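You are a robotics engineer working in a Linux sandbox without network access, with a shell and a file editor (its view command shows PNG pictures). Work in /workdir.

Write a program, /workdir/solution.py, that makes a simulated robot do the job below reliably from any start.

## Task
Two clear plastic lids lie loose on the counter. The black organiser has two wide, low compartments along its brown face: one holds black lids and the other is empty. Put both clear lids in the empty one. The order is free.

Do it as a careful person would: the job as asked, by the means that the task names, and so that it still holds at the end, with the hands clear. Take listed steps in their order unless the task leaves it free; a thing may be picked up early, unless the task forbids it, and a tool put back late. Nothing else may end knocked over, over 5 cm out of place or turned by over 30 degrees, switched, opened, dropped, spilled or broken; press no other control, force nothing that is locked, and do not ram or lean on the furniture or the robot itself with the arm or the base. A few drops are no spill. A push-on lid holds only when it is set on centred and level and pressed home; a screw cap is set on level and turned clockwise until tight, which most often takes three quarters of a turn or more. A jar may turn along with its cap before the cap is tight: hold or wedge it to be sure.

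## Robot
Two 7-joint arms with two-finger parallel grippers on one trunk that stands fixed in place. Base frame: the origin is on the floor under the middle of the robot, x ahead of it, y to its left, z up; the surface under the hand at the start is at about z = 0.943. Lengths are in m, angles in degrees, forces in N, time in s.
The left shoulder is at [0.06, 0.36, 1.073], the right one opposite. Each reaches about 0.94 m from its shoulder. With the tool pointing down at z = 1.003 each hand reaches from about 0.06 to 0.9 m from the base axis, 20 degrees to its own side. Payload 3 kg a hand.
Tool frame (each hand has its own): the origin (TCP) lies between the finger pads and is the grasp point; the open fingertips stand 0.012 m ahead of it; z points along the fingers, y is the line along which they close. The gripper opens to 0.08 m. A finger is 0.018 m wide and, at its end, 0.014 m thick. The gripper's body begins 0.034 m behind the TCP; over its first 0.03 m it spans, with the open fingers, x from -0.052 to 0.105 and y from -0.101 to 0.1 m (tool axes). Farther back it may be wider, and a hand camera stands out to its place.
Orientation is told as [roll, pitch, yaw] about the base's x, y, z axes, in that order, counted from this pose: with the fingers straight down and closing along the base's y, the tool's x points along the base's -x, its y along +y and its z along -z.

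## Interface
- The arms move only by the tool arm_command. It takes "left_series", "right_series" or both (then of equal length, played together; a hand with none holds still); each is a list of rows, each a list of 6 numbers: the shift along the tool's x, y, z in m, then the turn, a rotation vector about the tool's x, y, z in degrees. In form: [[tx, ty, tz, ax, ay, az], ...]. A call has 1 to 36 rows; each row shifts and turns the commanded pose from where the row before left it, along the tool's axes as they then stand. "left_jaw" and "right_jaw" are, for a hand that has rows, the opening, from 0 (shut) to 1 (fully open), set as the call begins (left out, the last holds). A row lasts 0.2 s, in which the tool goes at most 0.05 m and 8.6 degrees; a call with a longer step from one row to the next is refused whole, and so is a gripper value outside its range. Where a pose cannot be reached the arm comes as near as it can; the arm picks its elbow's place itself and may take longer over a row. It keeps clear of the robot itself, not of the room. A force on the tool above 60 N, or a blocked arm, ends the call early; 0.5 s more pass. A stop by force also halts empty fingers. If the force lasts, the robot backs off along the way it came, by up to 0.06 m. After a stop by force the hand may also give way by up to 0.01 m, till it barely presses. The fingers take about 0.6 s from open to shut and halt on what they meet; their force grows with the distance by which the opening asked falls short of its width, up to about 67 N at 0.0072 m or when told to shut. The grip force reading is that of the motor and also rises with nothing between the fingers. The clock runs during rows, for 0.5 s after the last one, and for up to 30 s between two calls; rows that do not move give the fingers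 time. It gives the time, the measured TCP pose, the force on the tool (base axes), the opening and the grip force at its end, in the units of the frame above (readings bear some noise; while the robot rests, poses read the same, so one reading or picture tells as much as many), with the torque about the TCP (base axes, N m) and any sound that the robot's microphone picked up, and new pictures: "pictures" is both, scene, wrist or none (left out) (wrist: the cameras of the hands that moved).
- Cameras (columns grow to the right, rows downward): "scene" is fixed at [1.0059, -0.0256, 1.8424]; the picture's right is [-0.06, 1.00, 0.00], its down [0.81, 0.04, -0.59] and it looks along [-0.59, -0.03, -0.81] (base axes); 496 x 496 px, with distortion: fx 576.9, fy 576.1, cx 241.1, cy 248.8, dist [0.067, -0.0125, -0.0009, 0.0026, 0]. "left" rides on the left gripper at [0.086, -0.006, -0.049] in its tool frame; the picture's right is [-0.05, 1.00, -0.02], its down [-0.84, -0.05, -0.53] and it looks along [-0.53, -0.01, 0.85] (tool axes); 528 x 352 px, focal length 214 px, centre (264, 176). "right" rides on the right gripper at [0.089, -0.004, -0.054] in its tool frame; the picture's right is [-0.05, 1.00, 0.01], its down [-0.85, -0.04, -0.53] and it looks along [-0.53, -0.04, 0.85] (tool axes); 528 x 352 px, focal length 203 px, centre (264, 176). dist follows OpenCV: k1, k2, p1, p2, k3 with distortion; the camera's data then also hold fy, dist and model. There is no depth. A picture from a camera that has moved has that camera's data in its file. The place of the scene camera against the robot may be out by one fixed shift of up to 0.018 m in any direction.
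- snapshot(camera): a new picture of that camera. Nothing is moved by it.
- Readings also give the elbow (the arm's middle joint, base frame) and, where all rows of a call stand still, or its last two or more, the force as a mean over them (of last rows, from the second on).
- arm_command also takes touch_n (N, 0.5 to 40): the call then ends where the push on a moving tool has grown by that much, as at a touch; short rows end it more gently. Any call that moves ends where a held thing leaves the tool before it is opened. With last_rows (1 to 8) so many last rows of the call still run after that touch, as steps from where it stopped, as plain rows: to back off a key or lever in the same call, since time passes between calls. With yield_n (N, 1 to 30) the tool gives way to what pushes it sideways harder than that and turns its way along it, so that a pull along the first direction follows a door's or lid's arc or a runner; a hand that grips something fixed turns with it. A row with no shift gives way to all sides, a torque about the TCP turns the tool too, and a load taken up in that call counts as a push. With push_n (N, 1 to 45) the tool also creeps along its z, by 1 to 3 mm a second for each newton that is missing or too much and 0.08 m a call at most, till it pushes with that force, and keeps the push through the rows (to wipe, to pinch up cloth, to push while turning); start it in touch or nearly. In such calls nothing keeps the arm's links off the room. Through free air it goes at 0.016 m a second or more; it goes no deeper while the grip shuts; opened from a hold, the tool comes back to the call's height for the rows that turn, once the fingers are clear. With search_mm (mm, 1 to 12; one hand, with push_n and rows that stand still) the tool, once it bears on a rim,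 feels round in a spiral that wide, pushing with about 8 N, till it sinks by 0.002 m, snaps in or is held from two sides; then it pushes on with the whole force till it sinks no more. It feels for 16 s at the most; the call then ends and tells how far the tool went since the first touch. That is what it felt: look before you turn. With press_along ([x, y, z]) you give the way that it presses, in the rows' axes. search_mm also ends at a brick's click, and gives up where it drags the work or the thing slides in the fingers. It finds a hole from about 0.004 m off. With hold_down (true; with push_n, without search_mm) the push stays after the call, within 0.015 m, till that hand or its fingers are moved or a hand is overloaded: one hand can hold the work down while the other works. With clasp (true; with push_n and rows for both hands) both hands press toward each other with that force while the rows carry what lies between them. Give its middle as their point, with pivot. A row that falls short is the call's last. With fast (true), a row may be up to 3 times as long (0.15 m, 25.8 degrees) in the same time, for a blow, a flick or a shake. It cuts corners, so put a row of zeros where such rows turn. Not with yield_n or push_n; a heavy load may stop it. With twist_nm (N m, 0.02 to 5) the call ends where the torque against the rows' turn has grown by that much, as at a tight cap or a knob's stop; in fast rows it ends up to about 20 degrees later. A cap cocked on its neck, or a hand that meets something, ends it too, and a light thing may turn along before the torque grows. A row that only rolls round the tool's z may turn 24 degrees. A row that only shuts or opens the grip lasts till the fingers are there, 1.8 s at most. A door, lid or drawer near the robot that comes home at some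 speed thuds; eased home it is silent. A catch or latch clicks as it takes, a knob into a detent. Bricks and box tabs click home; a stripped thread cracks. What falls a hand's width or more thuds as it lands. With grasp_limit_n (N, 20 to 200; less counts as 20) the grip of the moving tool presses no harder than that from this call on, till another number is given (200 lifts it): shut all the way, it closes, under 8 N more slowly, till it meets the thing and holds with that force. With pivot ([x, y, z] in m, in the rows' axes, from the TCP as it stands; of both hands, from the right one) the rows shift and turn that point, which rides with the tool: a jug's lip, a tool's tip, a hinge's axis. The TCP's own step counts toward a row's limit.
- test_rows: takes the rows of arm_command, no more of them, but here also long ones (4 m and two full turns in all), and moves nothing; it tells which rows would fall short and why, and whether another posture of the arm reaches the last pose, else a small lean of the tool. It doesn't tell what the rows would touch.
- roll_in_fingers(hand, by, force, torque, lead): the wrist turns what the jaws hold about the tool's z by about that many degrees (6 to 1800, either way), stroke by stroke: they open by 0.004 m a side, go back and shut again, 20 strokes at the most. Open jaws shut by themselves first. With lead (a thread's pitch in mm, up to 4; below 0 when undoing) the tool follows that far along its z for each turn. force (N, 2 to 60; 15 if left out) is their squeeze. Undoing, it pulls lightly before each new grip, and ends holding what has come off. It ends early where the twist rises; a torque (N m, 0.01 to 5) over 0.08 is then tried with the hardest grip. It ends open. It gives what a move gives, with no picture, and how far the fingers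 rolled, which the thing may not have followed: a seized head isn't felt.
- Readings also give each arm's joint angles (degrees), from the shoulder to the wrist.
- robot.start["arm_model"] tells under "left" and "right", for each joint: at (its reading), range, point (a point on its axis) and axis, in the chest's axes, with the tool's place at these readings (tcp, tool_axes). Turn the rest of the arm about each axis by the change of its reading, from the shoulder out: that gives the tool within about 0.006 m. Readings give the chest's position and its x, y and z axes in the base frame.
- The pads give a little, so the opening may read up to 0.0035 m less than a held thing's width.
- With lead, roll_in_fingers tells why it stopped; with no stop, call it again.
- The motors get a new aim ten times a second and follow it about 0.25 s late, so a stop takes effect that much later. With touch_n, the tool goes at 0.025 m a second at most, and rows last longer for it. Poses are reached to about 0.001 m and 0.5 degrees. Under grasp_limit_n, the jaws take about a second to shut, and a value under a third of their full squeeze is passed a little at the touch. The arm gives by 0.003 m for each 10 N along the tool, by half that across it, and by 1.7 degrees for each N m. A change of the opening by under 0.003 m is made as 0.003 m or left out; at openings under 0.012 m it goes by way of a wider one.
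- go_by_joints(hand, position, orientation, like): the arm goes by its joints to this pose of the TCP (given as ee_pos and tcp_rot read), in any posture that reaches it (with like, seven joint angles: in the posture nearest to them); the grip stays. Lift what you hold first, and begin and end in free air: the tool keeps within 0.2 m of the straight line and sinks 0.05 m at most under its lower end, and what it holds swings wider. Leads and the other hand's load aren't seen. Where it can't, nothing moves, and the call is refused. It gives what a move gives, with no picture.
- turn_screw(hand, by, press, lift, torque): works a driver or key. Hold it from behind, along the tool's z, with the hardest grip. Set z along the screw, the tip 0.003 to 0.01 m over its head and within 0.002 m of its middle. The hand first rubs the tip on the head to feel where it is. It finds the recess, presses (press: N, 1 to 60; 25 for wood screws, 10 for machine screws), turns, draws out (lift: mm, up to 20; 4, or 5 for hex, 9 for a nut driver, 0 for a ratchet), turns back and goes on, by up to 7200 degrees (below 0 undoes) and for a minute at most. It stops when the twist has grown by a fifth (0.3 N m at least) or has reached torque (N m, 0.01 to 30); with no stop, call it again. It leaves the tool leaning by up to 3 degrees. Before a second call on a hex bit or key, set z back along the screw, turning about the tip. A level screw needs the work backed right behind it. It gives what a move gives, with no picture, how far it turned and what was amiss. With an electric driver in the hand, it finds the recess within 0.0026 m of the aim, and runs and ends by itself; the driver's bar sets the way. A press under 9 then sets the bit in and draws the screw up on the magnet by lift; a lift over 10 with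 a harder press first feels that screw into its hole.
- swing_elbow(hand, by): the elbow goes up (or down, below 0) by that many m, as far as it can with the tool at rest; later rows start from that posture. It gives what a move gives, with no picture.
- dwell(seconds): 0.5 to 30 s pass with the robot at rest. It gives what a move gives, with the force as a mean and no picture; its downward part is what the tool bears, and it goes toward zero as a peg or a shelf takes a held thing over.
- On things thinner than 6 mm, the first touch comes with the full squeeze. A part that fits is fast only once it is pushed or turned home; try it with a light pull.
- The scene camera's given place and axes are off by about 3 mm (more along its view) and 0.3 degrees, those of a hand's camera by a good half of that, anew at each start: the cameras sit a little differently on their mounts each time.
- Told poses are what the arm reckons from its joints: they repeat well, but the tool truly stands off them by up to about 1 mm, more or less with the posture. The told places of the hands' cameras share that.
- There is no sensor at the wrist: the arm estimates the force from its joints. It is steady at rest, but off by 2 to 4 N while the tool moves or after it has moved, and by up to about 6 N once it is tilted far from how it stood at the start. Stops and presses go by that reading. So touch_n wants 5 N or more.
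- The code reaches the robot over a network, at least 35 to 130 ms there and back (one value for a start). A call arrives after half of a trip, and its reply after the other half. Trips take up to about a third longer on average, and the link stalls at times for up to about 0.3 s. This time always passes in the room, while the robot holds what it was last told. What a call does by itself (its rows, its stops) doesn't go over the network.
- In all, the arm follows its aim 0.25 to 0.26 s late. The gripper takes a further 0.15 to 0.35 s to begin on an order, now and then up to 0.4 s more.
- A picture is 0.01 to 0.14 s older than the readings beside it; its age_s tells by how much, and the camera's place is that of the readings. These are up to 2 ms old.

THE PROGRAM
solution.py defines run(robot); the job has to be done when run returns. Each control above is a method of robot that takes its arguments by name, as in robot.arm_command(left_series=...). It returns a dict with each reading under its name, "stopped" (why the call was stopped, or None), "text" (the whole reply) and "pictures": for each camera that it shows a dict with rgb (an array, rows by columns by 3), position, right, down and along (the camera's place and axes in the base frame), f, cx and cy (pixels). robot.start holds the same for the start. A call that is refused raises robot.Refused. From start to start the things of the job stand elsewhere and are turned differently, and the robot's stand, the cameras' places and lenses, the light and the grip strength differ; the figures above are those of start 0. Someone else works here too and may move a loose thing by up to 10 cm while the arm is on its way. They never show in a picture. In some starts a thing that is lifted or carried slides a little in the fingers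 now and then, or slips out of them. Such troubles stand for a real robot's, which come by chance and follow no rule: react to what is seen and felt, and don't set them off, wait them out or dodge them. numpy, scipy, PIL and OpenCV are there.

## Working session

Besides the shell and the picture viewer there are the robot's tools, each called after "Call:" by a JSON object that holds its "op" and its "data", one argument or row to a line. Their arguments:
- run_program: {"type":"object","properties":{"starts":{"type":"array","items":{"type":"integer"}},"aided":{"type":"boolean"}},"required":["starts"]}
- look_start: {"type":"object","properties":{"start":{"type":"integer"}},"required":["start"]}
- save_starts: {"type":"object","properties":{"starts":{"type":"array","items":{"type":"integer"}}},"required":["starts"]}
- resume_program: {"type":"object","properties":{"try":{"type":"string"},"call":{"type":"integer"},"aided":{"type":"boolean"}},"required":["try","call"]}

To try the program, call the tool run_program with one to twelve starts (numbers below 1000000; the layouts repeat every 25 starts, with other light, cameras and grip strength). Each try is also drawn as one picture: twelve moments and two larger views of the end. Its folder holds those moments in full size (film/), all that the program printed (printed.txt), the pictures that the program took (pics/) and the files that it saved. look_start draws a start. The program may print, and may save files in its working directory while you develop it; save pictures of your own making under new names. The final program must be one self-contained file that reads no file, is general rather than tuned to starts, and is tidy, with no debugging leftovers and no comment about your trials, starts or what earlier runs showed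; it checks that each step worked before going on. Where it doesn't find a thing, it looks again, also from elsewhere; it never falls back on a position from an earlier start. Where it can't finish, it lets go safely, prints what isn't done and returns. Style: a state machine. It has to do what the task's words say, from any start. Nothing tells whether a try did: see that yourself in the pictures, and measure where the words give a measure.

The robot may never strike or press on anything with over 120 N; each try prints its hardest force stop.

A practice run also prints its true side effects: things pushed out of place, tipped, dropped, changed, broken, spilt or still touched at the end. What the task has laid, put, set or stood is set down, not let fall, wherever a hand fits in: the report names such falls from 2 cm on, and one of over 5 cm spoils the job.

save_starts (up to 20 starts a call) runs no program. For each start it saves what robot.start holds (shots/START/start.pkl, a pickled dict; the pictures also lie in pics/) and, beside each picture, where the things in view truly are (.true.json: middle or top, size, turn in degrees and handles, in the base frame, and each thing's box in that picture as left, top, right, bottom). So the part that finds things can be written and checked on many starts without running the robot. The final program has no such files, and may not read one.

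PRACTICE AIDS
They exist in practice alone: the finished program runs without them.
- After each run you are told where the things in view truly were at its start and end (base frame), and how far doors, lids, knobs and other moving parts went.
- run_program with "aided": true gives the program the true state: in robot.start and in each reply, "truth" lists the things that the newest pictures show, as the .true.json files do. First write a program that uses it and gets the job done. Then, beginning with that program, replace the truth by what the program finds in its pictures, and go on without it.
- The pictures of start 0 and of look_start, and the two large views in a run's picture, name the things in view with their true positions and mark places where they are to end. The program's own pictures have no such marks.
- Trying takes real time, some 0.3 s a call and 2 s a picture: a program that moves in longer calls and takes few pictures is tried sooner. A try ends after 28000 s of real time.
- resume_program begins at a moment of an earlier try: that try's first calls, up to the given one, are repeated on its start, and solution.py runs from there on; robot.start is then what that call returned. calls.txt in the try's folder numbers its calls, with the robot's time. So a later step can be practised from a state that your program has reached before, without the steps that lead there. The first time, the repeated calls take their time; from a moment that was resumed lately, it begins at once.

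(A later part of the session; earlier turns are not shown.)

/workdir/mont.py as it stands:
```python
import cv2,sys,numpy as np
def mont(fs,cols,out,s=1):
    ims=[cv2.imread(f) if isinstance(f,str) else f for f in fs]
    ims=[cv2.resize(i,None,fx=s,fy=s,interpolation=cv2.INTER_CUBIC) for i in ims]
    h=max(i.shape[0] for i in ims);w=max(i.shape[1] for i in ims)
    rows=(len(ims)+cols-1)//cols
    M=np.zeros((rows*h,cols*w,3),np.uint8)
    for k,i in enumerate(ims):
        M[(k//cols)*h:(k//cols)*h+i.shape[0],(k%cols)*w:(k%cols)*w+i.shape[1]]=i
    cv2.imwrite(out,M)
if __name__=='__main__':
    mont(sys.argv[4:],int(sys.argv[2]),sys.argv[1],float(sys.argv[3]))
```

```bash
cd /workdir && sed -n 450,900p main.py; cat dev.txt
```

```text
           *(Stance(0.0, twist, lean, 0.035, 0.9) for twist in (90, -90, 45, -45) for lean in (0, 18)))


class Slide:
    """One straight push of a lid from start to end."""

    def __init__(self, stance, start, end):
        self.stance, self.start, self.end = stance, start, end
        self.way, self.length = unit(end - start), apart(end, start)
        self.heading = np.degrees(np.arctan2(-self.way[1], -self.way[0]))
        self.axes = turn("z", self.heading + stance.twist) @ turn("y", -stance.lean) @ DOWN
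        self.tips = fingertips(stance.opening) @ self.axes.T
        along, across = self.tips @ self.way, self.tips @ np.cross(UP, self.way)
        meets = abs(across) < LID_RADIUS
        lead = (along[meets] + np.sqrt(LID_RADIUS ** 2 - across[meets] ** 2)).max() - 0.0006
        self.offset = (0.003 - self.tips[:, 2].min()) * UP - lead * self.way
        self.first, self.last = start + self.offset - 0.008 * self.way, end + self.offset

    def within_reach(self, hand):
        return all(stretch(hand, place, self.axes) < LONGEST_STRETCH - 0.004
                   for place in (self.first, self.first + 0.08 * UP, self.last))


class SlidePlanner:
    """Best-first search for slides that bring a lid to one of the pinching places."""

    def __init__(self, counter, edge, organiser, empty_side, goals, barred):
        self.counter, self.edge, self.organiser, self.empty_side = counter, edge, organiser, empty_side
        self.goals, self.barred = goals, barred

    def cost(self, slide, others):
        """What a slide costs, or None if it would touch something."""
        yaw = abs(slide.heading + (slide.stance.twist if abs(slide.stance.twist) < 180 else 0))
        if yaw > 106 or not any(slide.within_reach(hand) for hand in SIDE):
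            return None
        if any(slide.stance == b.stance and apart(slide.start, b.start) < 0.01 and slide.way @ b.way > 0.99
               for b in self.barred):
            return None
        shares = np.linspace(0, 1, int(slide.length / 0.02) + 2)[:, None]
        track = slide.start + shares * (slide.end - slide.start)
        tcps = (slide.first + shares * (slide.last - slide.first))[:, None]
        tips, body = tcps + slide.tips, tcps + HAND_BODY @ slide.axes.T
        for gaps in [organiser_gap(self.organiser, track)] + [apart(track, o) - LID_RADIUS for o in others]:
            if gaps.min() < min(gaps[0] - 0.0005, LID_RADIUS + 0.015):
                return None
        if any(apart(tips, other).min() < LID_RADIUS + 0.006 for other in others):
            return None
        hand = np.concatenate([tips, body], 1)
        if headroom(self.organiser, self.empty_side, hand, 0.004) < 0.002:
            return None
        tight = headroom(self.organiser, self.empty_side, hand, 0.011) < 0.004
        crowding = max(0.05 - self.counter.clutter_gap(hand).min(), 0)
        return 1 + slide.length + slide.stance.cost + 1.5 * tight + 60 * crowding + 0.6 * (yaw / 90) ** 4

    def moves(self, place):
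        """(slide, extra cost, whether it arrives) for the slides worth trying from a place."""
        for goal, extra in self.goals:
            if 0.002 < apart(place, goal) < 0.2:
                yield Slide(CRADLE, place, goal), extra, True
        inset = self.edge.local(place)[0]
        ends = [goal + 0.125 * self.edge.ahead for goal, _ in self.goals]
        ends += [place - length * turn("z", self.edge.yaw + heading)[:, 0]
                 for heading in range(-150, 151, 15) for length in (0.03, 0.055, 0.095, 0.18)]
        for end in ends:
            if self.edge.local(end)[0] > min(inset - 0.001, 0.12):
                for stance in STANCES:
                    if 0.02 < apart(place, end) < stance.longest:
                        yield Slide(stance, place, end), 0, False

    def first_slide(self, lids):
        """The first slide of the cheapest way for any of the lids, or None."""
        order, visited = itertools.count(), set()
        queue = [(0, next(order), 0, i, lid, None, False) for i, lid in enumerate(lids)]
        while queue and len(visited) < 60:
            _, _, spent, i, place, first, arrived = heapq.heappop(queue)
            if arrived:
                return first
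            cell = (i, *np.round(place[:2] / 0.025))
            if cell in visited:
                continue
            visited.add(cell)
            for slide, extra, arrives in self.moves(place):
                cost = self.cost(slide, lids[:i] + lids[i + 1:])
                if cost is not None:
                    total = spent + cost + extra
                    left = min(apart(slide.end, goal) for goal, _ in self.goals)
                    estimate = 0 if arrives else 1.2 + 2 * left + (left >= 0.2)
                    heapq.heappush(queue, (total + estimate, next(order), total, i, slide.end, first or slide, arrives))
        return next((entry[5] for entry in sorted(queue) if entry[6]), None)


# ---------------------------------------------------------------- moving

class Interrupted(Exception):
    """A move was stopped or fell short."""


class Arm:
    """Moves one hand through poses of the base frame and keeps track of its commanded pose."""

    def __init__(self, robot, hand):
        self.robot, self.hand, self.side = robot, hand, SIDE[hand]
        self.reply, self.shift, self.parked = robot.start, np.zeros(3), False
        self.position, self.axes = tool_pose(robot.start, hand)

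    @property
    def width(self):
        return self.reply[self.hand + "_grip_width"]

    def view(self):
        return View(self.reply, self.hand, self.shift)

    def rows(self, poses, step=0.04):
        rows, position, axes = [], self.position, self.axes
        for next_position, next_axes in poses:
            spin = Rotation.from_matrix(axes.T @ next_axes).as_rotvec(degrees=True)
            count = int(max(np.linalg.norm(next_position - position) / step, np.linalg.norm(spin) / 7)) + 1
            for i in range(count):
                now = axes @ Rotation.from_rotvec(spin * i / count, degrees=True).as_matrix()
                rows.append((np.append(now.T @ (next_position - position), spin) / count).tolist())
            position, axes = next_position, next_axes
        return rows

    def arrive(self, reply, position, axes):
        """Notes where a move ended; True if that is where it was meant to."""
        self.reply, self.parked = reply, False
        self.position, self.axes = tool_pose(reply, self.hand)
        spin = Rotation.from_matrix(self.axes.T @ axes).as_rotvec()
        if reply["stopped"] or np.linalg.norm(position - self.position) > 0.005 or np.linalg.norm(spin) > 0.05:
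            return False
        self.position += 0.6 * (position - self.position)
        self.axes = self.axes @ Rotation.from_rotvec(0.6 * spin).as_matrix()
        return True

    def attempt(self, poses, step=0.04, opening=None, rest=0, look=False, **options):
        """Goes through (position, axes) poses; True if it got to the last one."""
        rows = self.rows(poses, step) + [[0.0] * 6] * max(rest, look)
        if opening is not None:
            options[self.hand + "_jaw"] = opening / FULL_OPENING
        for i in range(0, len(rows), 36):
            if look and i + 36 >= len(rows):
                options["pictures"] = "wrist"
            reply = self.robot.arm_command(**{self.hand + "_series": rows[i:i + 36]}, **options)
            if reply["stopped"]:
                break
        return self.arrive(reply, *poses[-1])

    def follow(self, poses, **options):
        if not self.attempt(poses, **options):
            raise Interrupted(self.reply["stopped"] or f"the {self.hand} hand fell short")

    def move(self, position, axes=None, **options):
        self.follow([(position, self.axes if axes is None else axes)], **options)

    def grip(self, opening, rest=4, **options):
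        self.move(self.position, opening=opening, rest=rest, **options)

    def feel(self, position):
        """Moves gently toward a position; True if it touched something on the way."""
        self.attempt([(position, self.axes)], step=0.004, touch_n=TOUCH_N)
        return bool(self.reply["stopped"])

    def can_follow(self, poses):
        rows = []
        for (position, axes), (next_position, next_axes) in zip([(self.position, self.axes)] + poses, poses):
            spin = Rotation.from_matrix(axes.T @ next_axes).as_rotvec(degrees=True)
            rows.append(np.append(axes.T @ (next_position - position), spin).tolist())
        return "fall short" not in self.robot.test_rows(**{self.hand + "_series": rows})["text"]

    def swing(self, position, axes, like):
        """Changes the arm's posture to the one nearest to the given joint angles."""
        reply = self.robot.go_by_joints(
            hand=self.hand, position=position.tolist(),
            orientation=Rotation.from_matrix(axes @ DOWN).as_euler("xyz", degrees=True).tolist(),
            like=like)
        if not self.arrive(reply, position, axes) and reply["stopped"]:
            raise Interrupted(reply["stopped"])


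# ---------------------------------------------------------------- the job

UPRIGHT_POSTURE = [0, -20, 0, 110, 0, 90, 0]
LEVEL_POSTURE = [85, 10, 0, 140, -95, 88, 60]
SURVEY_POSES = ((0.55, 0.2, 0), (0.36, 0.16, 10), (0.37, 0.45, 10))      # x, y to the side, pitch
SURVEY_SHIFTS = ((0, 0, 0), (0.04, 0.04, -0.03), (-0.04, -0.04, 0.03))
SURVEY_HEIGHT = ROUGH_COUNTER_Z + 0.34
PINCH_PLACES = (0.03, 0.09, 0.15)       # along the edge, away from the pinching arm's side
MOST_STEPS = 150
MOST_EMPTY_SURVEYS = 3


class Job:
    """The state machine: each state is a method that returns the next one, or None at the end."""

    def __init__(self, robot):
        self.robot = robot
        self.arms = {hand: Arm(robot, hand) for hand in SIDE}
        self.arm = self.arms["left"]    # the one at work; the other is parked
        self.organiser = self.empty_side = self.edge = self.counter = None
        self.measured = False           # counter height and edge are confirmed by touch
        self.lids = []                  # seen on the counter from close by
        self.guesses = []               # places still to look at
        self.barred = []                # slides that the arms cannot make
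        self.holding = False
        self.stowed = 0
        self.pile = None                # place of the lowest lid in the compartment
        self.empty_surveys = self.nudges = 0

    def run(self):
        state = self.survey
        for _ in range(MOST_STEPS):
            try:
                state = state()
            except (Interrupted, self.robot.Refused) as trouble:
                print(f"{state.__name__}: {trouble}")
                state = self.recover
            if state is None:
                break
        self.finish()

    # ------------------------------------------------------------ helpers

    def park(self, arm):
        if not arm.parked:
            x, y, pitch = SURVEY_POSES[-1]
            local = self.edge.local(arm.position)
            clear = self.edge.world([min(local[0], 0.15), local[1], 0.27])
            arm.attempt(self.route(arm, clear, arm.axes), opening=FULL_OPENING)
            arm.swing(np.array([x, y * arm.side, SURVEY_HEIGHT]), turn("y", pitch) @ DOWN, UPRIGHT_POSTURE)
            arm.parked = True

    def use(self, hand):
        if self.arm.hand != hand:
            self.park(self.arm)
            self.arm = self.arms[hand]
        return self.arm

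    def route(self, arm, position, axes):
        """Poses that lead up, across over everything on the counter, and down to a pose."""
        spin = Rotation.from_matrix(arm.axes.T @ axes).as_rotvec()
        if apart(arm.position, position) < 0.015 and np.linalg.norm(spin) < 0.1:
            return [(position, axes)]
        height, hand = self.edge.origin[2] + 0.14, np.vstack([HAND_BODY, fingertips(FULL_OPENING)])
        swept = np.array([np.append((arm.position + share * (position - arm.position))[:2], height)
                          + hand @ (arm.axes @ Rotation.from_rotvec(share * spin).as_matrix()).T
                          for share in np.linspace(0, 1, 20)])
        height += max(0.015 - headroom(self.organiser, self.empty_side, swept, 0.02), 0)
        return [(np.maximum(arm.position, [-9, -9, height]), arm.axes),
                (np.maximum(position, [-9, -9, height]), axes), (position, axes)]

    def unwind(self, arm, axes):
        """Makes a large turn of the hand by the joints, at the parking place."""
        if Rotation.from_matrix(arm.axes.T @ axes).magnitude() > np.radians(125):
            self.park(arm)
            arm.swing(arm.position, axes, UPRIGHT_POSTURE)

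    def hands_for(self, place):
        """Both hands, the better placed one first."""
        return sorted(SIDE, key=lambda hand: -SIDE[hand] * place[1] - 0.2 * (hand == self.arm.hand and place[0] < 0.6))

    def free_spot(self, least_inset):
        """A bare place on the counter, near the robot."""
        spots = self.edge.world(grid(least_inset + np.arange(0, 0.16, 0.02), np.arange(-0.24, 0.25, 0.02), [0]))
        room = [np.full(len(spots), 0.15), organiser_gap(self.organiser, spots), self.counter.clutter_gap(spots)]
        room += [apart(spots, lid) for lid in self.lids + self.guesses]
        return spots[(np.min(room, 0) - 0.1 * apart(spots, self.edge.origin)).argmax()]

    def bay(self, u, h):
        """A point on the empty compartment's middle line."""
        return self.organiser.world([u, self.empty_side * BAY_OFFSET, h])

    def standing_pose(self, hand, slope, floor, least_depth=0.0):
        """Tool pose and yaw at which a held lid stands just inside the compartment's front wall."""
        depth = max(WALL + 0.006 + (FACE_HEIGHT - floor - 0.002) / np.tan(np.radians(slope)), least_depth)
        options = []
        for skew in range(-21, 22, 3):
            axes = pinch_axes(hand, self.organiser.yaw + skew, slope)
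            u, _, h = self.organiser.local(self.bay(depth, floor + 0.002) - axes @ held_foot(hand))
            excess = max(stretch(hand, self.bay(u, h), axes) - LONGEST_STRETCH, 0)
            options.append((abs(skew) + 3000 * excess, skew, self.bay(u, h), axes))
        strain, skew, position, axes = min(options, key=lambda option: option[0])
        return position, axes, self.organiser.yaw + skew, strain

    def placing_hands(self):
        """The hands that reach into the compartment best."""
        strain = {hand: self.standing_pose(hand, STEEP, WALL)[3] for hand in SIDE}
        return [hand for hand in SIDE if strain[hand] <= min(strain.values())]

    def overhanging(self):
        """A lid that lies ready at the edge and the hand to take it, or None."""
        for lid, hand in itertools.product(self.lids, self.placing_hands()):
            inset, along, _ = self.edge.local(lid)
            if inset < EDGE_INSET + 0.0045 and PINCH_PLACES[0] - 0.02 < -SIDE[hand] * along < PINCH_PLACES[-1] + 0.02:
                return lid, hand
        return None

    def doubt(self, lid, guess):
        """Drops a lid's known place and looks for it around a guess."""
        self.lids = [other for other in self.lids if apart(other, lid) > 0.01]
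        self.guesses.insert(0, guess)
        return self.locate

    def check_hold(self):
        self.holding = self.arm.width > HELD_WIDTH[0]
        if not self.holding:
            raise Interrupted("the lid is no longer in the fingers")

    def sight_organiser(self):
        """Measures the organiser in the newest picture; gives how far the compartment's place changed."""
        views, before = [self.arm.view()], self.bay(0, 0)
        found = refit_organiser(views, self.organiser) or find_organiser(views, self.edge.origin[2])
        if found is None:
            raise Interrupted("the organiser is not in view")
        self.organiser = found
        return apart(self.bay(0, 0), before)

    # ------------------------------------------------------------ states

    def survey(self):
        """Looks over the counter with both hands' cameras, from other places each time."""
        if self.empty_surveys >= MOST_EMPTY_SURVEYS:
            return None
        shift = np.array(SURVEY_SHIFTS[self.empty_surveys])
        self.empty_surveys += 1
        replies = []
        for x, y, pitch in SURVEY_POSES:
            poses = {hand: (shift + [x, y * side, SURVEY_HEIGHT], turn("y", pitch) @ DOWN) for hand, side in SIDE.items()}
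            rows = {hand + "_series": arm.rows([poses[hand]]) for hand, arm in self.arms.items()}
            count = max(map(len, rows.values())) + 1
            replies.append(self.robot.arm_command(
                pictures="wrist", **{name: part + [[0.0] * 6] * (count - len(part)) for name, part in rows.items()}))
            for hand, arm in self.arms.items():
                arm.arrive(replies[-1], *poses[hand])
        for hand, arm in self.arms.items():
            arm.parked = True
            if not self.measured:
                arm.shift = camera_shift([View(reply, hand, np.zeros(3)) for reply in replies])
        views = [View(reply, hand, arm.shift) for reply in replies for hand, arm in self.arms.items()]
        if self.measured:
            organiser = find_organiser(views[:2], self.edge.origin[2])
        else:
            organiser = find_organiser(views[:2], ROUGH_COUNTER_Z, 0.024)
        if organiser is None:
            return self.survey
        self.organiser = organiser
        if not self.measured:
            self.empty_side = find_empty_side(views[:2], organiser)
            self.edge = find_edge(views[2:4], organiser.origin[2])
            if self.edge is None or self.empty_side is None:
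                return self.survey
        self.counter = CounterMap(views, self.edge, organiser)
        self.lids, self.guesses = [], list(self.counter.candidates)
        self.counter.note_lids(self.guesses[:LID_COUNT - self.stowed])
        return self.locate if self.measured else self.measure

    def measure(self):
        """Confirms the counter's height and its edge by light touches."""
        arm, seen, spot = self.arm, self.edge, self.free_spot(0.05)
        axes = seen.axes @ DOWN
        arm.follow(self.route(arm, spot + 0.045 * UP, axes), opening=0)
        touched = arm.feel(spot - 0.005 * UP)
        height = arm.position[2] - FINGERTIP
        if not touched or abs(height - spot[2]) > 0.011:
            raise Interrupted("the counter is not at the height where it was seen")
        touches = []
        for side in (1, -1):
            along = max(side * np.array([0.09, 0.05, 0.14]),
                        key=lambda v: min([0.09] + [apart(seen.world([0, v, 0]), lid) for lid in self.guesses]))
            outside = np.append(seen.world([-0.03, along, 0])[:2], height - 0.002)
            arm.follow([(arm.position + 0.05 * UP, axes), (outside + 0.045 * UP, axes)])
            if arm.feel(outside) or not arm.feel(outside + 0.04 * seen.ahead):
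                raise Interrupted("the counter's edge was not felt where it was seen")
            touches.append(arm.position + FINGER_HALF_WIDTH * seen.ahead)
            arm.move(outside, axes)
        arm.move(arm.position + 0.05 * UP)
        if max(abs(seen.local(touch)[0]) for touch in touches) > 0.009:
            raise Interrupted("the counter's edge was not felt where it was seen")
        line = touches[0] - touches[1]
        self.edge = Frame([*np.mean(touches, 0)[:2], height], np.degrees(np.arctan2(-line[0], line[1])))
        self.organiser.origin[2] = height
        self.guesses = [np.append(guess[:2], height) for guess in self.guesses]
        self.measured = True
        return self.locate

    def locate(self):
        """Looks at likely places from close by until every lid that is still out is known."""
        wanted = LID_COUNT - self.stowed
        if len(self.lids) >= wanted or not self.guesses:
            return self.choose if self.lids else self.survey
        guess = self.guesses.pop(0)
        if any(apart(guess, lid) < 0.05 for lid in self.lids):
            return self.locate
        arm, axes = self.use(self.hands_for(guess)[0]), self.edge.axes @ DOWN
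        self.unwind(arm, axes)
        inset, along, _ = self.edge.local(guess)
        for back, aside in ((0.045, 0), (0, 0.05)):
            position = self.edge.world([max(inset - back, 0.03), along + aside * arm.side, 0.14])
            while stretch(arm.hand, position, axes) > LONGEST_STRETCH - 0.01 and position[0] > 0.3:
                position[0] -= 0.01
            arm.attempt(self.route(arm, position, axes), opening=FULL_OPENING, look=True)
            if arm.reply["stopped"]:
                raise Interrupted(arm.reply["stopped"])
            found = [lid for lid in find_lids_near(arm.view(), guess, 0.22) if organiser_gap(self.organiser, lid) > 0.02]
            fresh = [lid for lid in found if all(apart(lid, known) > 0.05 for known in self.lids)]
            self.lids = (found + [known for known in self.lids if all(apart(lid, known) > 0.07 for lid in found)])[:wanted]
            if fresh:
                self.empty_surveys = 0
                break
        return self.locate

    def choose(self):
        return self.pinch if self.overhanging() else self.slide

    def slide(self):
        """Pushes a lid one stretch of its way to the edge."""
        goals = [(self.edge.world([EDGE_INSET, -SIDE[hand] * along, 0]), abs(along - PINCH_PLACES[1]))
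                 for hand in self.placing_hands() for along in PINCH_PLACES]
        planner = SlidePlanner(self.counter, self.edge, self.organiser, self.empty_side, goals, self.barred)
        slide = planner.first_slide(self.lids)
        if slide is None:
            print("There is no free way to slide a lid to the edge.")
            return None
        for hand in filter(slide.within_reach, self.hands_for(slide.start)):
            arm = self.use(hand)
            self.unwind(arm, slide.axes)
            approach = self.route(arm, slide.first + 0.06 * UP, slide.axes)
            if arm.can_follow(approach + [(slide.first, slide.axes), (slide.last, slide.axes)]):
                break
        else:
            self.barred.append(slide)
            return self.slide
        lid = slide.start
        arm.follow(approach, opening=slide.stance.opening, rest=3, look=True)
        place, fit = fit_lid(arm.view(), lid, 0.01)
        if fit < LID_STILL_THERE or apart(place, lid) > 0.004:
            return self.doubt(lid, lid)
        arm.move(slide.first + 0.025 * UP, step=0.012)
        if not arm.attempt([(slide.first, slide.axes)], step=0.005, touch_n=TOUCH_N, look=slide.stance is CRADLE):
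            return self.doubt(lid, lid)
        if slide.stance is CRADLE and fit_lid(arm.view(), lid, 0.005)[1] < LID_STILL_THERE:
            return self.doubt(lid, lid)
        if slide.length > 0.04:
            arm.move(slide.last - 0.02 * slide.way, step=0.011)
        arm.follow([(slide.last, slide.axes)] * 2 + [(slide.last - 0.008 * slide.way, slide.axes)], step=0.004)
        return self.doubt(lid, slide.end)

    def pinch(self):
        """Takes the overhanging part of a lid by its faces and lifts it over the counter."""
        lid, hand = self.overhanging()
        arm, axes = self.use(hand), pinch_axes(hand, self.edge.yaw, 0)
        inset, along, _ = self.edge.local(lid)


# ---- development wrapper
import pickle, time
np.set_printoptions(suppress=True, precision=4, linewidth=200)
def run(robot):
    log=[];cur={'state':'start','truth':robot.start.get('truth',[])}
    class Rec:
        start=robot.start;Refused=robot.Refused
        def __getattr__(s,n):
            def f(**k):
                r=getattr(robot,n)(**k);cur['n']=cur.get('n',0)+1
                if n=='test_rows':
                    if 'short' in r['text']: print('   test',r['text'][:200])
                    return r
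                if r.get('pictures'): cur['truth']=r.get('truth',[])
                log.append((cur['state'],dict(r,call=cur['n'],shift={h:a.shift for h,a in job.arms.items()},org=job.organiser and (job.organiser.origin,job.organiser.yaw),edge=job.edge and (job.edge.origin,job.edge.yaw))))
                odd=[(a,r[a]) for a in r if a not in robot.start and 'mean force' not in a and 'joints allow' not in a and not(cur['state']=='measure' and 'stopped' in a)]
                if odd: print('   call',cur['n'],str(odd)[:260])
                return r
            return f
    job=Job(Rec());G=globals()
    def tl(): return [t for t in cur['truth'] if t['name']=='clear lid']
    def wrap(name):
        f=getattr(job,name)
        def g():
            cur['state']=name;t0=time.time();n=cur.get('n',0)
            try: return f()
            finally:
                if cur.get('n',0)>n:
                    a=job.arm;s=''
                    if name=='survey' and job.counter: s=[(round(q,2),p[:2].round(2).tolist()) for q,p in job.counter.ranked[:4]]
                    elif name=='locate': s=[(job.edge.local(l)[:2].round(4).tolist(),round(float(min([apart(l,np.array(t['centre'])) for t in tl()]+[9])),4)) for l in job.lids]
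                    elif name=='carry': s=[((a.axes.T@(t['centre']-a.position)).round(3).tolist(),t['tilt']) for t in tl() if np.linalg.norm(t['centre']-a.position)<.07]
                    elif name in('stand','inspect'): s=[(job.organiser.local(np.array(t['centre'])).round(3).tolist(),t['tilt']) for t in tl()]
                    print(n,name,a.hand[0],'w',a.width,s)
        g.__name__=name;setattr(job,name,g)
    for n in STATES: wrap(n)
    f0=fit_lid
    def fl(v,g,span,*a,**k):
        p,s=f0(v,g,span,*a,**k)
        if cur['state']!='locate' or s>.17: print(f'    fit {s:.2f}',((p-g)*1e3).round(1))
        return p,s
    G['fit_lid']=fl;p0=SlidePlanner.first_slide
    def fs(s,l):
        t0=time.time();r=p0(s,l)
        if r: print('    plan',tuple(r.stance)[:3],round(r.heading),round(r.length,3),f'{time.time()-t0:.1f}s')
        return r
    SlidePlanner.first_slide=fs
    try: job.run()
    finally: G['fit_lid']=f0;SlidePlanner.first_slide=p0;pickle.dump(log,open('log.pkl','wb'))
STATES='survey measure locate slide pinch carry stand flatten inspect recover'.split()
```

```bash
cd /workdir && cat show.py ds.py t4.py; ls; ls runs
```

```text
import sys,glob,pickle,numpy as np,cv2,main as M
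from ds import bgr,mont
def load(s): return pickle.load(open(sorted(glob.glob(f'runs/*_start{s}/log.pkl'))[-1],'rb'))
def draw(t,r,h,ov=True):
    v=M.View(r,h,r['shift'][h]);i=bgr(r['pictures'][h])
    if ov and r['org']:
        for p in v.project(M.Frame(*r['org']).world(M.face_outline()[0])): cv2.circle(i,(int(np.clip(p[0],-9,999)+.5),int(np.clip(p[1],-9,999)+.5)),1,(0,255,0),-1)
    cv2.putText(i,f"{r['call']} {t}",(5,20),0,.7,(0,0,255),2);return i
if __name__=='__main__':
    ims=[]
    for a in sys.argv[1:]:
        s,cs=a.split(':');cs=cs.split(',')
        for t,r in load(s):
            if str(r['call']) in cs or t in cs: ims+=[draw(t,r,h) for h in r['pictures'] if h!='scene']
    mont(ims[:12],3,'v/a.jpg',.9)
import pickle,glob,numpy as np,cv2
from lib0 import Rz
from g import gam
from mont import mont
np.set_printoptions(suppress=True,precision=4,linewidth=200)
STARTS=[s for s in range(50,75) if s!=72]
def get(s):
    L=pickle.load(open(sorted(glob.glob(f'runs/*_start{s}/log.pkl'))[-1],'rb'))
    b=[t for t in L[0][1]['truth'] if 'bay' in t['name']][0];O=np.array(b['top'])-[0,0,.004]
    return L,O,b['yaw']+90
def lids(r): return [np.array(t['centre']) for t in r['truth'] if t['name']=='clear lid']
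def bgr(p,g=.7): return gam(p['rgb'][:,:,::-1].copy(),g)
cal=pickle.load(open('cal.pkl','rb'))
def views(s,L,tags,V=None):
    from vis0 import View
    out=[]
    for t,r in L:
        if t in tags:
            for h in('left','right'):
                if h in r['pictures']:
                    v=View(r,h);v.origin=v.origin+v.rot@cal[s,h];v.r=r;v.h=h;out.append(v)
    return out
from ds import *
import main as M,time
R=[];ims=[];C=[];keep={}
for s in STARTS:
    L,O,yaw=get(s);t0=time.time()
    sh={h:M.camera_shift([M.View(r,h,np.zeros(3)) for t,r in L[:3]]) for h in M.SIDE}
    sh2={h:M.camera_shift([M.View(r,h,np.zeros(3)) for t,r in L if t in('start','far','near','over','low') and h in r['pictures']]) for h in M.SIDE}
    V=lambda *tags:[M.View(r,h,sh[h]) for t,r in L if t in tags for h in M.SIDE if h in r['pictures']]
    far,near=V('far'),V('near')
    org=M.find_organiser(far,.943,.024);side=M.find_empty_side(far,org);edge=M.find_edge(near,org.origin[2]);cm=M.CounterMap(far+near,edge,org);tr=lids(L[1][1])+lids(L[2][1])
    ok=[min(M.apart(p,t) for t in tr)<.02 for _,p in cm.ranked]
    R.append([s,max(np.linalg.norm(sh[h]-sh2[h]) for h in sh)*1e3,(org.origin[2]-O[2])*1e3,side,sum(ok[:2]),cm.ranked[1][0],cm.ranked[2][0],time.time()-t0])
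    cm.note_lids(cm.candidates[:2]);keep[s]=(cm,org)
    i=np.dstack([M.agreed(far+near,'texture',cm.points)*255]*3).astype(np.uint8);i[cm.distance==0,2]=255;ims.append(i[::-1,::-1].copy())
    for t,r in L:
        if t in('over','low'):
            h=list(r['pictures'])[0];v=M.View(r,h,sh[h]);c=min(lids(r),key=lambda c:np.linalg.norm(c-v.tcp));c[2]=O[2]+.0005
            f=M.find_lids_near(v,c+[.05,.05,0],.2);C.append([len(f),min([M.apart(x,c) for x in f]+[1]),max([min(M.apart(x,l) for l in lids(r)+tr) for x in f]+[0]),M.fit_lid(v,c,.01)[1],max(M.fit_lid(v,c+d,.016)[1] for d in([.02,0,0],[-.02,0,0],[0,.02,0],[0,-.02,0]))])
np.set_printoptions(linewidth=250);print(np.array(R).T.round(2));print(np.percentile(C,[0,2,10,50,90,98,100],0).T.round(3));mont(ims,4,'v/a.jpg',.75);pickle.dump(keep,open('maps.pkl','wb'))
aided1.py
cal.pkl
cam.py
collect1.py
dev.txt
ds.py
g.py
job.txt
kin.py
lib0.py
main.py
maps.pkl
mont.py
ovl.py
pics
prof.py
runs
shots
show.py
solution.py
start0
t1.py
t2.py
t3.py
t4.py
v
vis0.py
003_start0
004_start0
005_start0
006_start0
007_start0
008_start0
009_start25
009_start38
009_start43
010_start25
011_start50
011_start51
011_start52
011_start53
011_start54
011_start55
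011_start56
011_start57
011_start58
011_start59
011_start60
011_start61
012_start62
012_start63
012_start64
012_start65
012_start66
012_start67
012_start68
012_start69
012_start70
012_start71
012_start73
012_start74
013_start77
013_start95
```

```bash
cd /workdir && sed -n 893,1011p main.py; cat job.txt | head -50
```

```text
        arm.follow([(slide.last, slide.axes)] * 2 + [(slide.last - 0.008 * slide.way, slide.axes)], step=0.004)
        return self.doubt(lid, slide.end)

    def pinch(self):
        """Takes the overhanging part of a lid by its faces and lifts it over the counter."""
        lid, hand = self.overhanging()
        arm, axes = self.use(hand), pinch_axes(hand, self.edge.yaw, 0)
        inset, along, _ = self.edge.local(lid)
        arm.move(np.maximum(arm.position, [-9, -9, lid[2] + 0.24]), opening=0.052)
        arm.swing(self.edge.world([-0.04, along, 0.22]), axes, LEVEL_POSTURE)
        arm.move(self.edge.world([-0.065, along, 0.085]), axes, look=True)
        place, fit = fit_lid(arm.view(), lid, 0.008)
        if fit < LID_STILL_THERE or apart(place, lid) > 0.006:
            raise Interrupted("the lid is no longer at the edge")
        outside = self.edge.world([-0.065, along, PINCH_HEIGHT])
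        inside = self.edge.world([min(inset - PINCH_RADIUS, -FINGERTIP - 0.002), along, PINCH_HEIGHT])
        arm.move(outside, step=0.02)
        arm.move(inside, step=0.005, touch_n=TOUCH_N)
        arm.grip(0, rest=14, grasp_limit_n=20)
        lifted = HELD_WIDTH[0] < arm.width and arm.attempt([(inside + 0.008 * UP, axes)], step=0.004, rest=2)
        if not (lifted and HELD_WIDTH[0] < arm.width < HELD_WIDTH[1]):
            arm.attempt([(inside, axes)], step=0.004)
            arm.grip(0.052)
            raise Interrupted("the lid was not pinched properly")
        self.holding = True
        return self.carry

    def placing(self):
        """The standing pose for the held lid: on the compartment's floor, or on the lid that lies there."""
        if self.pile is None:
            return self.standing_pose(self.arm.hand, STEEP, WALL)
        return self.standing_pose(self.arm.hand, SHALLOW, WALL + LID_HEIGHT, self.organiser.local(self.pile)[0] - 0.016)

    def carry(self):
        """Brings the lid low over the counter to the front of the compartment."""
        arm, along = self.arm, self.edge.local(self.arm.position)[1]
        arm.follow([(self.edge.world([0.012, along, 0.04]), arm.axes),
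                    (self.edge.world([0.07, along, 0.1]), pinch_axes(arm.hand, self.edge.yaw, 45))], step=0.008, look=True)
        self.check_hold()
        for _ in range(3):
            arm.move(self.bay(-0.1, 0.11), self.placing()[1], step=0.018, look=True)
            self.check_hold()
            if self.sight_organiser() < 0.015:
                break
        return self.stand

    def stand(self):
        """Stands the lid in the compartment, leaning on the front wall, and lets go."""
        arm = self.arm
        position, axes, _, _ = self.placing()
        above = position + 0.045 * UP - 0.025 * self.organiser.ahead
        arm.follow([(self.bay(-0.07, 0.145), axes), (above + 0.02 * UP - 0.015 * self.organiser.ahead, axes), (above, axes)],
                   step=0.012, look=True)
        self.check_hold()
        if self.sight_organiser() > 0.01:
            arm.move(arm.position + 0.03 * UP)
            return self.stand
        position, axes, _, _ = self.placing()
        arm.attempt([(position, axes)], step=0.005, touch_n=TOUCH_N)
        if np.linalg.norm(arm.position - position) > 0.012:
            raise Interrupted("the lid did not go down into the compartment")
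        arm.grip(0.06, grasp_limit_n=200)
        self.holding, self.nudges = False, 0
        arm.move(position - 0.045 * axes[:, 2], step=0.008, look=True)
        return self.flatten

    def flatten(self):
        """Pushes the leaning lid through the notch, so that it slides down flat."""
        arm = self.arm
        _, axes, yaw, _ = self.placing()
        if self.pile is not None:
            axes = pinch_axes(arm.hand, yaw, 44)
        arm.move(arm.position - 0.018 * arm.side * arm.axes[:, 1], axes, opening=0, rest=4)
        arm.follow([(self.bay(-0.008, 0.061), axes), (self.bay(0.015, 0.061), axes)], step=0.003)
        arm.follow([(self.bay(-0.005, 0.09), axes), (self.bay(-0.03, 0.17), axes)], step=0.015)
        return self.inspect

    def inspect(self):
        """Looks into the compartment."""
        arm = self.arm
        arm.grip(FULL_OPENING, look=True)
        place, fit = fit_lid(arm.view(), self.bay(0.076, WALL), 0.03)
        if fit > LID_SEEN:
            self.pile, self.stowed = place, self.stowed + 1
        self.park(arm)
        return None if self.stowed == LID_COUNT else self.locate

    def recover(self):
        """Frees the hand and starts afresh from a survey."""
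        self.let_go()
        return self.survey

    def let_go(self):
        """Sets a held lid down on the counter, draws the hand back and parks it."""
        arm = self.arm
        if self.holding and arm.width > HELD_WIDTH[0]:
            axes = pinch_axes(arm.hand, self.edge.yaw, 42)
            position = self.free_spot(0.16) + 0.003 * UP - axes @ held_foot(arm.hand)
            arm.attempt(self.route(arm, position + 0.04 * UP, axes), step=0.015)
            arm.feel(position)
            arm.attempt([(arm.position, axes)], opening=FULL_OPENING, rest=4, grasp_limit_n=200)
        self.holding = False
        if not arm.parked:
            arm.attempt([(arm.position - 0.055 * arm.axes[:, 2], arm.axes)], step=0.008)
            self.park(arm)

    def finish(self):
        try:
            self.let_go()
        except (Interrupted, self.robot.Refused) as trouble:
            print(f"The {self.arm.hand} hand could not be parked: {trouble}")
        if self.stowed == LID_COUNT:
            print("Done: both clear lids lie in the compartment that was empty.")
        else:
            print(f"Not done: {LID_COUNT - self.stowed} of {LID_COUNT} clear lids not seen lying in the compartment.")


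def run(robot):
    Job(robot).run()
# ---------------------------------------------------------------- the job

UPRIGHT_POSTURE = [0, -20, 0, 110, 0, 90, 0]
LEVEL_POSTURE = [85, 10, 0, 140, -95, 88, 60]
SURVEY_POSES = ((0.55, 0.2, 0), (0.36, 0.16, 10), (0.37, 0.45, 10))      # x, y to the side, pitch
SURVEY_SHIFTS = ((0, 0, 0), (0.04, 0.04, -0.03), (-0.04, -0.04, 0.03))
SURVEY_HEIGHT = ROUGH_COUNTER_Z + 0.34
PINCH_PLACES = (0.03, 0.09, 0.15)       # along the edge, away from the pinching arm's side
MOST_STEPS = 150
MOST_EMPTY_SURVEYS = 3


class Job:
    """The state machine: each state is a method that returns the next one, or None at the end."""

    def __init__(self, robot):
        self.robot = robot
        self.arms = {hand: Arm(robot, hand) for hand in SIDE}
        self.arm = self.arms["left"]    # the one at work; the other is parked
        self.organiser = self.empty_side = self.edge = self.counter = None
        self.measured = False           # counter height and edge are confirmed by touch
        self.lids = []                  # seen on the counter from close by
        self.guesses = []               # places still to look at
        self.barred = []                # slides that the arms cannot make
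        self.holding = False
        self.stowed = 0
        self.pile = None                # place of the lowest lid in the compartment
        self.empty_surveys = self.nudges = 0

    def run(self):
        state = self.survey
        for _ in range(MOST_STEPS):
            try:
                state = state()
            except (Interrupted, self.robot.Refused) as trouble:
                print(f"{state.__name__}: {trouble}")
                state = self.recover
            if state is None:
                break
        self.finish()

    # ------------------------------------------------------------ helpers

    def park(self, arm):
        if not arm.parked:
            x, y, pitch = SURVEY_POSES[-1]
            local = self.edge.local(arm.position)
            clear = self.edge.world([min(local[0], 0.15), local[1], 0.27])
            arm.attempt(self.route(arm, clear, arm.axes), opening=FULL_OPENING)
            arm.swing(np.array([x, y * arm.side, SURVEY_HEIGHT]), turn("y", pitch) @ DOWN, UPRIGHT_POSTURE)
```

```bash
cd /workdir && cat runs/013_start77/printed.txt | cut -c1-200; ls runs/013_start77; cat mont.py g.py; sed -n 1,80p lib0.py
```

```text
0 survey l w 0.0801 [(0.36, [0.56, -0.17]), (0.33, [0.56, 0.12]), (0.18, [0.86, 0.53]), (0.12, [0.36, -0.24])]
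3 measure l w 0.0 
    fit 0.59 [-2.3 -3.3 -1.5]
14 locate r w 0.0801 [([0.2228, -0.1586], 0.0011)]
    fit 0.42 [0.  2.5 0. ]
17 locate l w 0.0801 [([0.2088, 0.1292], 0.0013), ([0.2228, -0.1586], 0.0011)]
    plan (0.044, 0, 0) -9 0.2 0.2s
    fit 0.27 [-0.2 -0.3  0. ]
    fit 0.07 [-3.5  0.8  2.2]
21 slide l w 0.0441 
    fit 0.30 [0.  3.  1.5]
25 locate l w 0.0801 [([0.1163, 0.1598], 0.0005), ([0.2228, -0.1586], 0.0011)]
    plan (0.044, 0, 0) 31 0.127 0.1s
    fit 0.40 [1.  0.5 0. ]
    fit 0.15 [-1.8 -1.3  3. ]
26 slide l w 0.0441 
    fit 0.39 [ 1.8 -1.  -0.8]
32 locate l w 0.0801 [([0.0118, 0.0891], 0.0017), ([0.2228, -0.1586], 0.0011)]
    fit 0.12 [5. 5. 0.]
33 pinch r w 0.0522 
pinch: the lid is no longer at the edge
38 recover r w 0.0801 
41 survey r w 0.0801 [(0.34, [0.56, -0.17]), (0.28, [0.36, 0.09]), (0.14, [0.86, 0.53]), (0.12, [0.72, 0.55])]
    fit 0.57 [-1.8  0.3 -1.5]
44 locate r w 0.0801 [([0.2232, -0.1588], 0.0015)]
    fit 0.44 [-0.3  1.5 -2.3]
45 locate r w 0.0801 [([0.0117, 0.0885], 0.0015), ([0.2232, -0.1588], 0.0015)]
    fit 0.12 [-5.  -2.3  0. ]
46 pinch r w 0.0522 
pinch: the lid is no longer at the edge
49 recover r w 0.0801 
52 survey r w 0.0801 [(0.34, [0.56, -0.17]), (0.29, [0.36, 0.09]), (0.15, [0.86, 0.53]), (0.13, [0.72, 0.55])]
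    fit 0.60 [-1.5  3.3 -2.3]
55 locate r w 0.0801 [([0.2233, -0.1588], 0.0016)]
    fit 0.46 [-0.3  1.5 -1.5]
56 locate r w 0.0801 [([0.0117, 0.0885], 0.0015), ([0.2233, -0.1588], 0.0016)]
    fit 0.13 [1.8 2.  3. ]
57 pinch r w 0.0522 
pinch: the lid is no longer at the edge
60 recover r w 0.0801 
63 survey r w 0.0801 [(0.34, [0.56, -0.17]), (0.3, [0.36, 0.09]), (0.16, [0.86, 0.53]), (0.13, [0.72, 0.55])]
    fit 0.60 [ 1.2  0.3 -1.5]
66 locate r w 0.0801 [([0.2232, -0.1587], 0.0014)]
    fit 0.45 [-0.3  1.5 -1.5]
67 locate r w 0.0801 [([0.0117, 0.0885], 0.0015), ([0.2232, -0.1587], 0.0014)]
    fit 0.15 [2.2 2.  3. ]
68 pinch r w 0.0046 
75 carry r w 0.0042 [([0.0, 0.007, 0.025], 51)]
77 stand r w 0.0605 [([-0.112, -0.147, 0.009], 0), ([0.065, 0.069, 0.013], 0)]
81 flatten r w 0.0 
    fit 0.81 [-10.    3.3  -1.5]
84 inspect r w 0.0798 [([-0.112, -0.147, 0.009], 0), ([0.065, 0.069, 0.013], 0)]
    fit 0.06 [-7.   1.8 -3. ]
87 pinch r w 0.0518 
pinch: the lid is no longer at the edge
90 recover r w 0.0798 
93 survey r w 0.0798 [(0.35, [0.56, -0.17]), (0.17, [0.86, 0.53]), (0.12, [0.36, -0.24]), (0.12, [0.72, 0.55])]
    fit 0.52 [-2.   0.5 -1.5]
96 locate r w 0.0798 [([0.223, -0.1586], 0.0012)]
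    plan (0.044, 0, 0) -73 0.264 0.7s
    fit 0.53 [-1.  -0.8 -0.7]
    fit 0.40 [-0.8 -0.5  0. ]
97 slide r w 0.0437 
    fit 0.62 [ 2.2 -1.5 -2.3]
103 locate r w 0.0798 [([0.1373, 0.0886], 0.0021)]
    plan (0.044, 0, 0) -3 0.127 0.1s
    fit 0.40 [-0.5  0.8 -1.5]
    fit 0.13 [ 2.5  0.3 -2.2]
104 slide r w 0.0437 
    fit 0.59 [-0.5  0.3 -1.5]
108 locate r w 0.0798 [([0.1368, 0.0888], 0.0016)]
    plan (0.044, 0, 0) -3 0.127 0.1s
    fit 0.39 [ 0.   0.3 -0.8]
    fit 0.17 [ 3.  -0.5 -3. ]
109 slide r w 0.0437 
    fit 0.60 [ 1.5 -0.5 -1.5]
115 locate r w 0.0798 [([0.0115, 0.0896], 0.0016)]
    fit 0.18 [2.5 1.5 3. ]
116 pinch r w 0.0038 
123 carry r w 0.0038 [([-0.0, 0.01, 0.026], 44)]
125 stand r w 0.0605 [([0.061, 0.067, 0.02], 8), ([0.068, 0.068, 0.013], 0)]
129 flatten r w 0.0 
    fit 0.54 [-7.5  3.3 -3. ]
132 inspect r w 0.0801 [([0.061, 0.067, 0.02], 8), ([0.068, 0.068, 0.013], 0)]
Done: both clear lids lie in the compartment that was empty.
calls.txt
film
film.png
log.pkl
pics
printed.txt
solution.py
import cv2,sys,numpy as np
def mont(fs,cols,out,s=1):
    ims=[cv2.imread(f) if isinstance(f,str) else f for f in fs]
    ims=[cv2.resize(i,None,fx=s,fy=s,interpolation=cv2.INTER_CUBIC) for i in ims]
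    h=max(i.shape[0] for i in ims);w=max(i.shape[1] for i in ims)
    rows=(len(ims)+cols-1)//cols
    M=np.zeros((rows*h,cols*w,3),np.uint8)
    for k,i in enumerate(ims):
        M[(k//cols)*h:(k//cols)*h+i.shape[0],(k%cols)*w:(k%cols)*w+i.shape[1]]=i
    cv2.imwrite(out,M)
if __name__=='__main__':
    mont(sys.argv[4:],int(sys.argv[2]),sys.argv[1],float(sys.argv[3]))
import cv2,numpy as np,sys
from mont import mont
def gam(f,g=0.5):
    i=cv2.imread(f) if isinstance(f,str) else f
    return (255*(i/255.)**g).astype(np.uint8)
if __name__=='__main__':
    mont([gam(f) for f in sys.argv[4:]],int(sys.argv[2]),sys.argv[1],float(sys.argv[3]))
import numpy as np, pickle
from scipy.spatial.transform import Rotation as Rot
R0=np.diag([-1.,1,-1])
def rpy2R(r): return Rot.from_euler('xyz',r,degrees=True).as_matrix()@R0
def R2rpy(R): return Rot.from_matrix(R@R0.T).as_euler('xyz',degrees=True)
class Arm:
    def __init__(s,robot,h):
        s.v=True;s.r=robot;s.h=h;s.last=robot.start;s.sync()
    def meas(s): return np.array(s.last[s.h+'_ee_pos']),rpy2R(s.last[s.h+'_tcp_rot'])
    def sync(s): s.p,s.R=s.meas()
    def rows(s,p,R,step=0.04,ang=8):
        p=np.array(p,float)
        rv=Rot.from_matrix(s.R.T@R).as_rotvec()
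        n=max(1,int(np.ceil(np.linalg.norm(p-s.p)/step)),int(np.ceil(np.degrees(np.linalg.norm(rv))/ang)))
        out=[];Rc=s.R
        for i in range(n):
            out.append([*map(float,Rc.T@(p-s.p)/n),*map(float,np.degrees(rv)/n)])
            Rc=Rc@Rot.from_rotvec(rv/n).as_matrix()
        return out
    def go(s,p,R=None,step=0.04,ang=8,jaw=None,still=0,**k):
        R=s.R if R is None else R
        rows=s.rows(p,R,step,ang)+[[0]*6]*still
        pics=k.pop('pictures',None)
        while rows:
            a={s.h+'_series':rows[:36]};rows=rows[36:]
            if jaw is not None:a[s.h+'_jaw']=jaw
            if pics and not rows:a['pictures']=pics
            s.last=s.r.arm_command(**a,**k)
            if s.last['stopped']: break
        if s.last['stopped']: s.sync()
        else: s.p,s.R=np.array(p,float),R
        if s.v: print(s.h,'go',np.round(p,4),'->',s.last[s.h+'_ee_pos'],s.last[s.h+'_tcp_rot'],'F',s.last[s.h+'_ft_force'],'w',s.last[s.h+'_grip_width'],s.last[s.h+'_grip_force'],(s.last['stopped'] or '')[22:70])
        return s.last
def lid(r,near,v=True):
    ls=[t for t in r['truth'] if t['name']=='clear lid']
    if not ls: print('   no lid seen');return near
    t=min(ls,key=lambda t:np.linalg.norm(np.array(t['centre'])-near))
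    if v:print('   lid',t['centre'],t['tilt'],t['foot_top_z'])
    return np.array(t['centre'])
def Rz(a): return Rot.from_euler('z',a,degrees=True).as_matrix()
def Ry(a): return Rot.from_euler('y',a,degrees=True).as_matrix()
def Rx(a): return Rot.from_euler('x',a,degrees=True).as_matrix()
class Kin:
    def __init__(s,start,hand):
        m=start['arm_model'][hand];C=np.array(start['chest axes']).T;o=np.array(start['chest position'])
        s.at=np.radians(m['at']);s.lim=np.radians(m['range']);s.pt=np.array(m['point'])@C.T+o
        s.ax=np.array(m['axis'])@C.T;s.ax/=np.linalg.norm(s.ax,axis=1)[:,None]
        s.tcp=C@m['tcp']+o;s.R=C@np.array(m['tool_axes']).T
        s.K=np.array([np.cross(np.eye(3),a) for a in s.ax]);s.K2=s.K@s.K
    def fk(s,q):
        R=np.eye(3);t=np.zeros(3);P=np.empty((7,3));A=np.empty((7,3));d=q-s.at
        Q=np.eye(3)+np.sin(d)[:,None,None]*s.K+(1-np.cos(d))[:,None,None]*s.K2
        for i in range(7):
            P[i]=R@s.pt[i]+t;A[i]=R@s.ax[i];R=R@Q[i];t=P[i]-R@s.pt[i]
        return R@s.tcp+t,R@s.R,P,A
    def ik(s,p,R,q,it=80):
        q=np.array(q,float);mid=s.lim.mean(1);half=(s.lim[:,1]-s.lim[:,0])/2
        for k in range(it):
            x,Rx_,P,A=s.fk(q)
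            e=np.r_[p-x,.3*Rot.from_matrix(R@Rx_.T).as_rotvec()]
            J=np.vstack([np.cross(A,x-P).T,.3*A.T]);Ji=J.T@np.linalg.inv(J@J.T+1e-4*np.eye(6))
            dq=Ji@e
            if k<it-10: dq+=(np.eye(7)-Ji@J)@(-.3*((q-mid)/half)**5)
            q=np.clip(q+dq*min(1,.3/(np.abs(dq).max()+1e-9)),s.lim[:,0],s.lim[:,1])
        return q,np.linalg.norm(e),P
```

```bash
cd /workdir && python3 -c "
import cv2
i=cv2.imread('runs/013_start77/film.png');print(i.shape);s=1400/i.shape[1];cv2.imwrite('v/b.jpg',cv2.resize(i,None,fx=s,fy=s,interpolation=cv2.INTER_AREA))" && python3 show.py 77:119,carry,stand,inspect,28,105,106
```

```text
(1000, 1280, 3)
```

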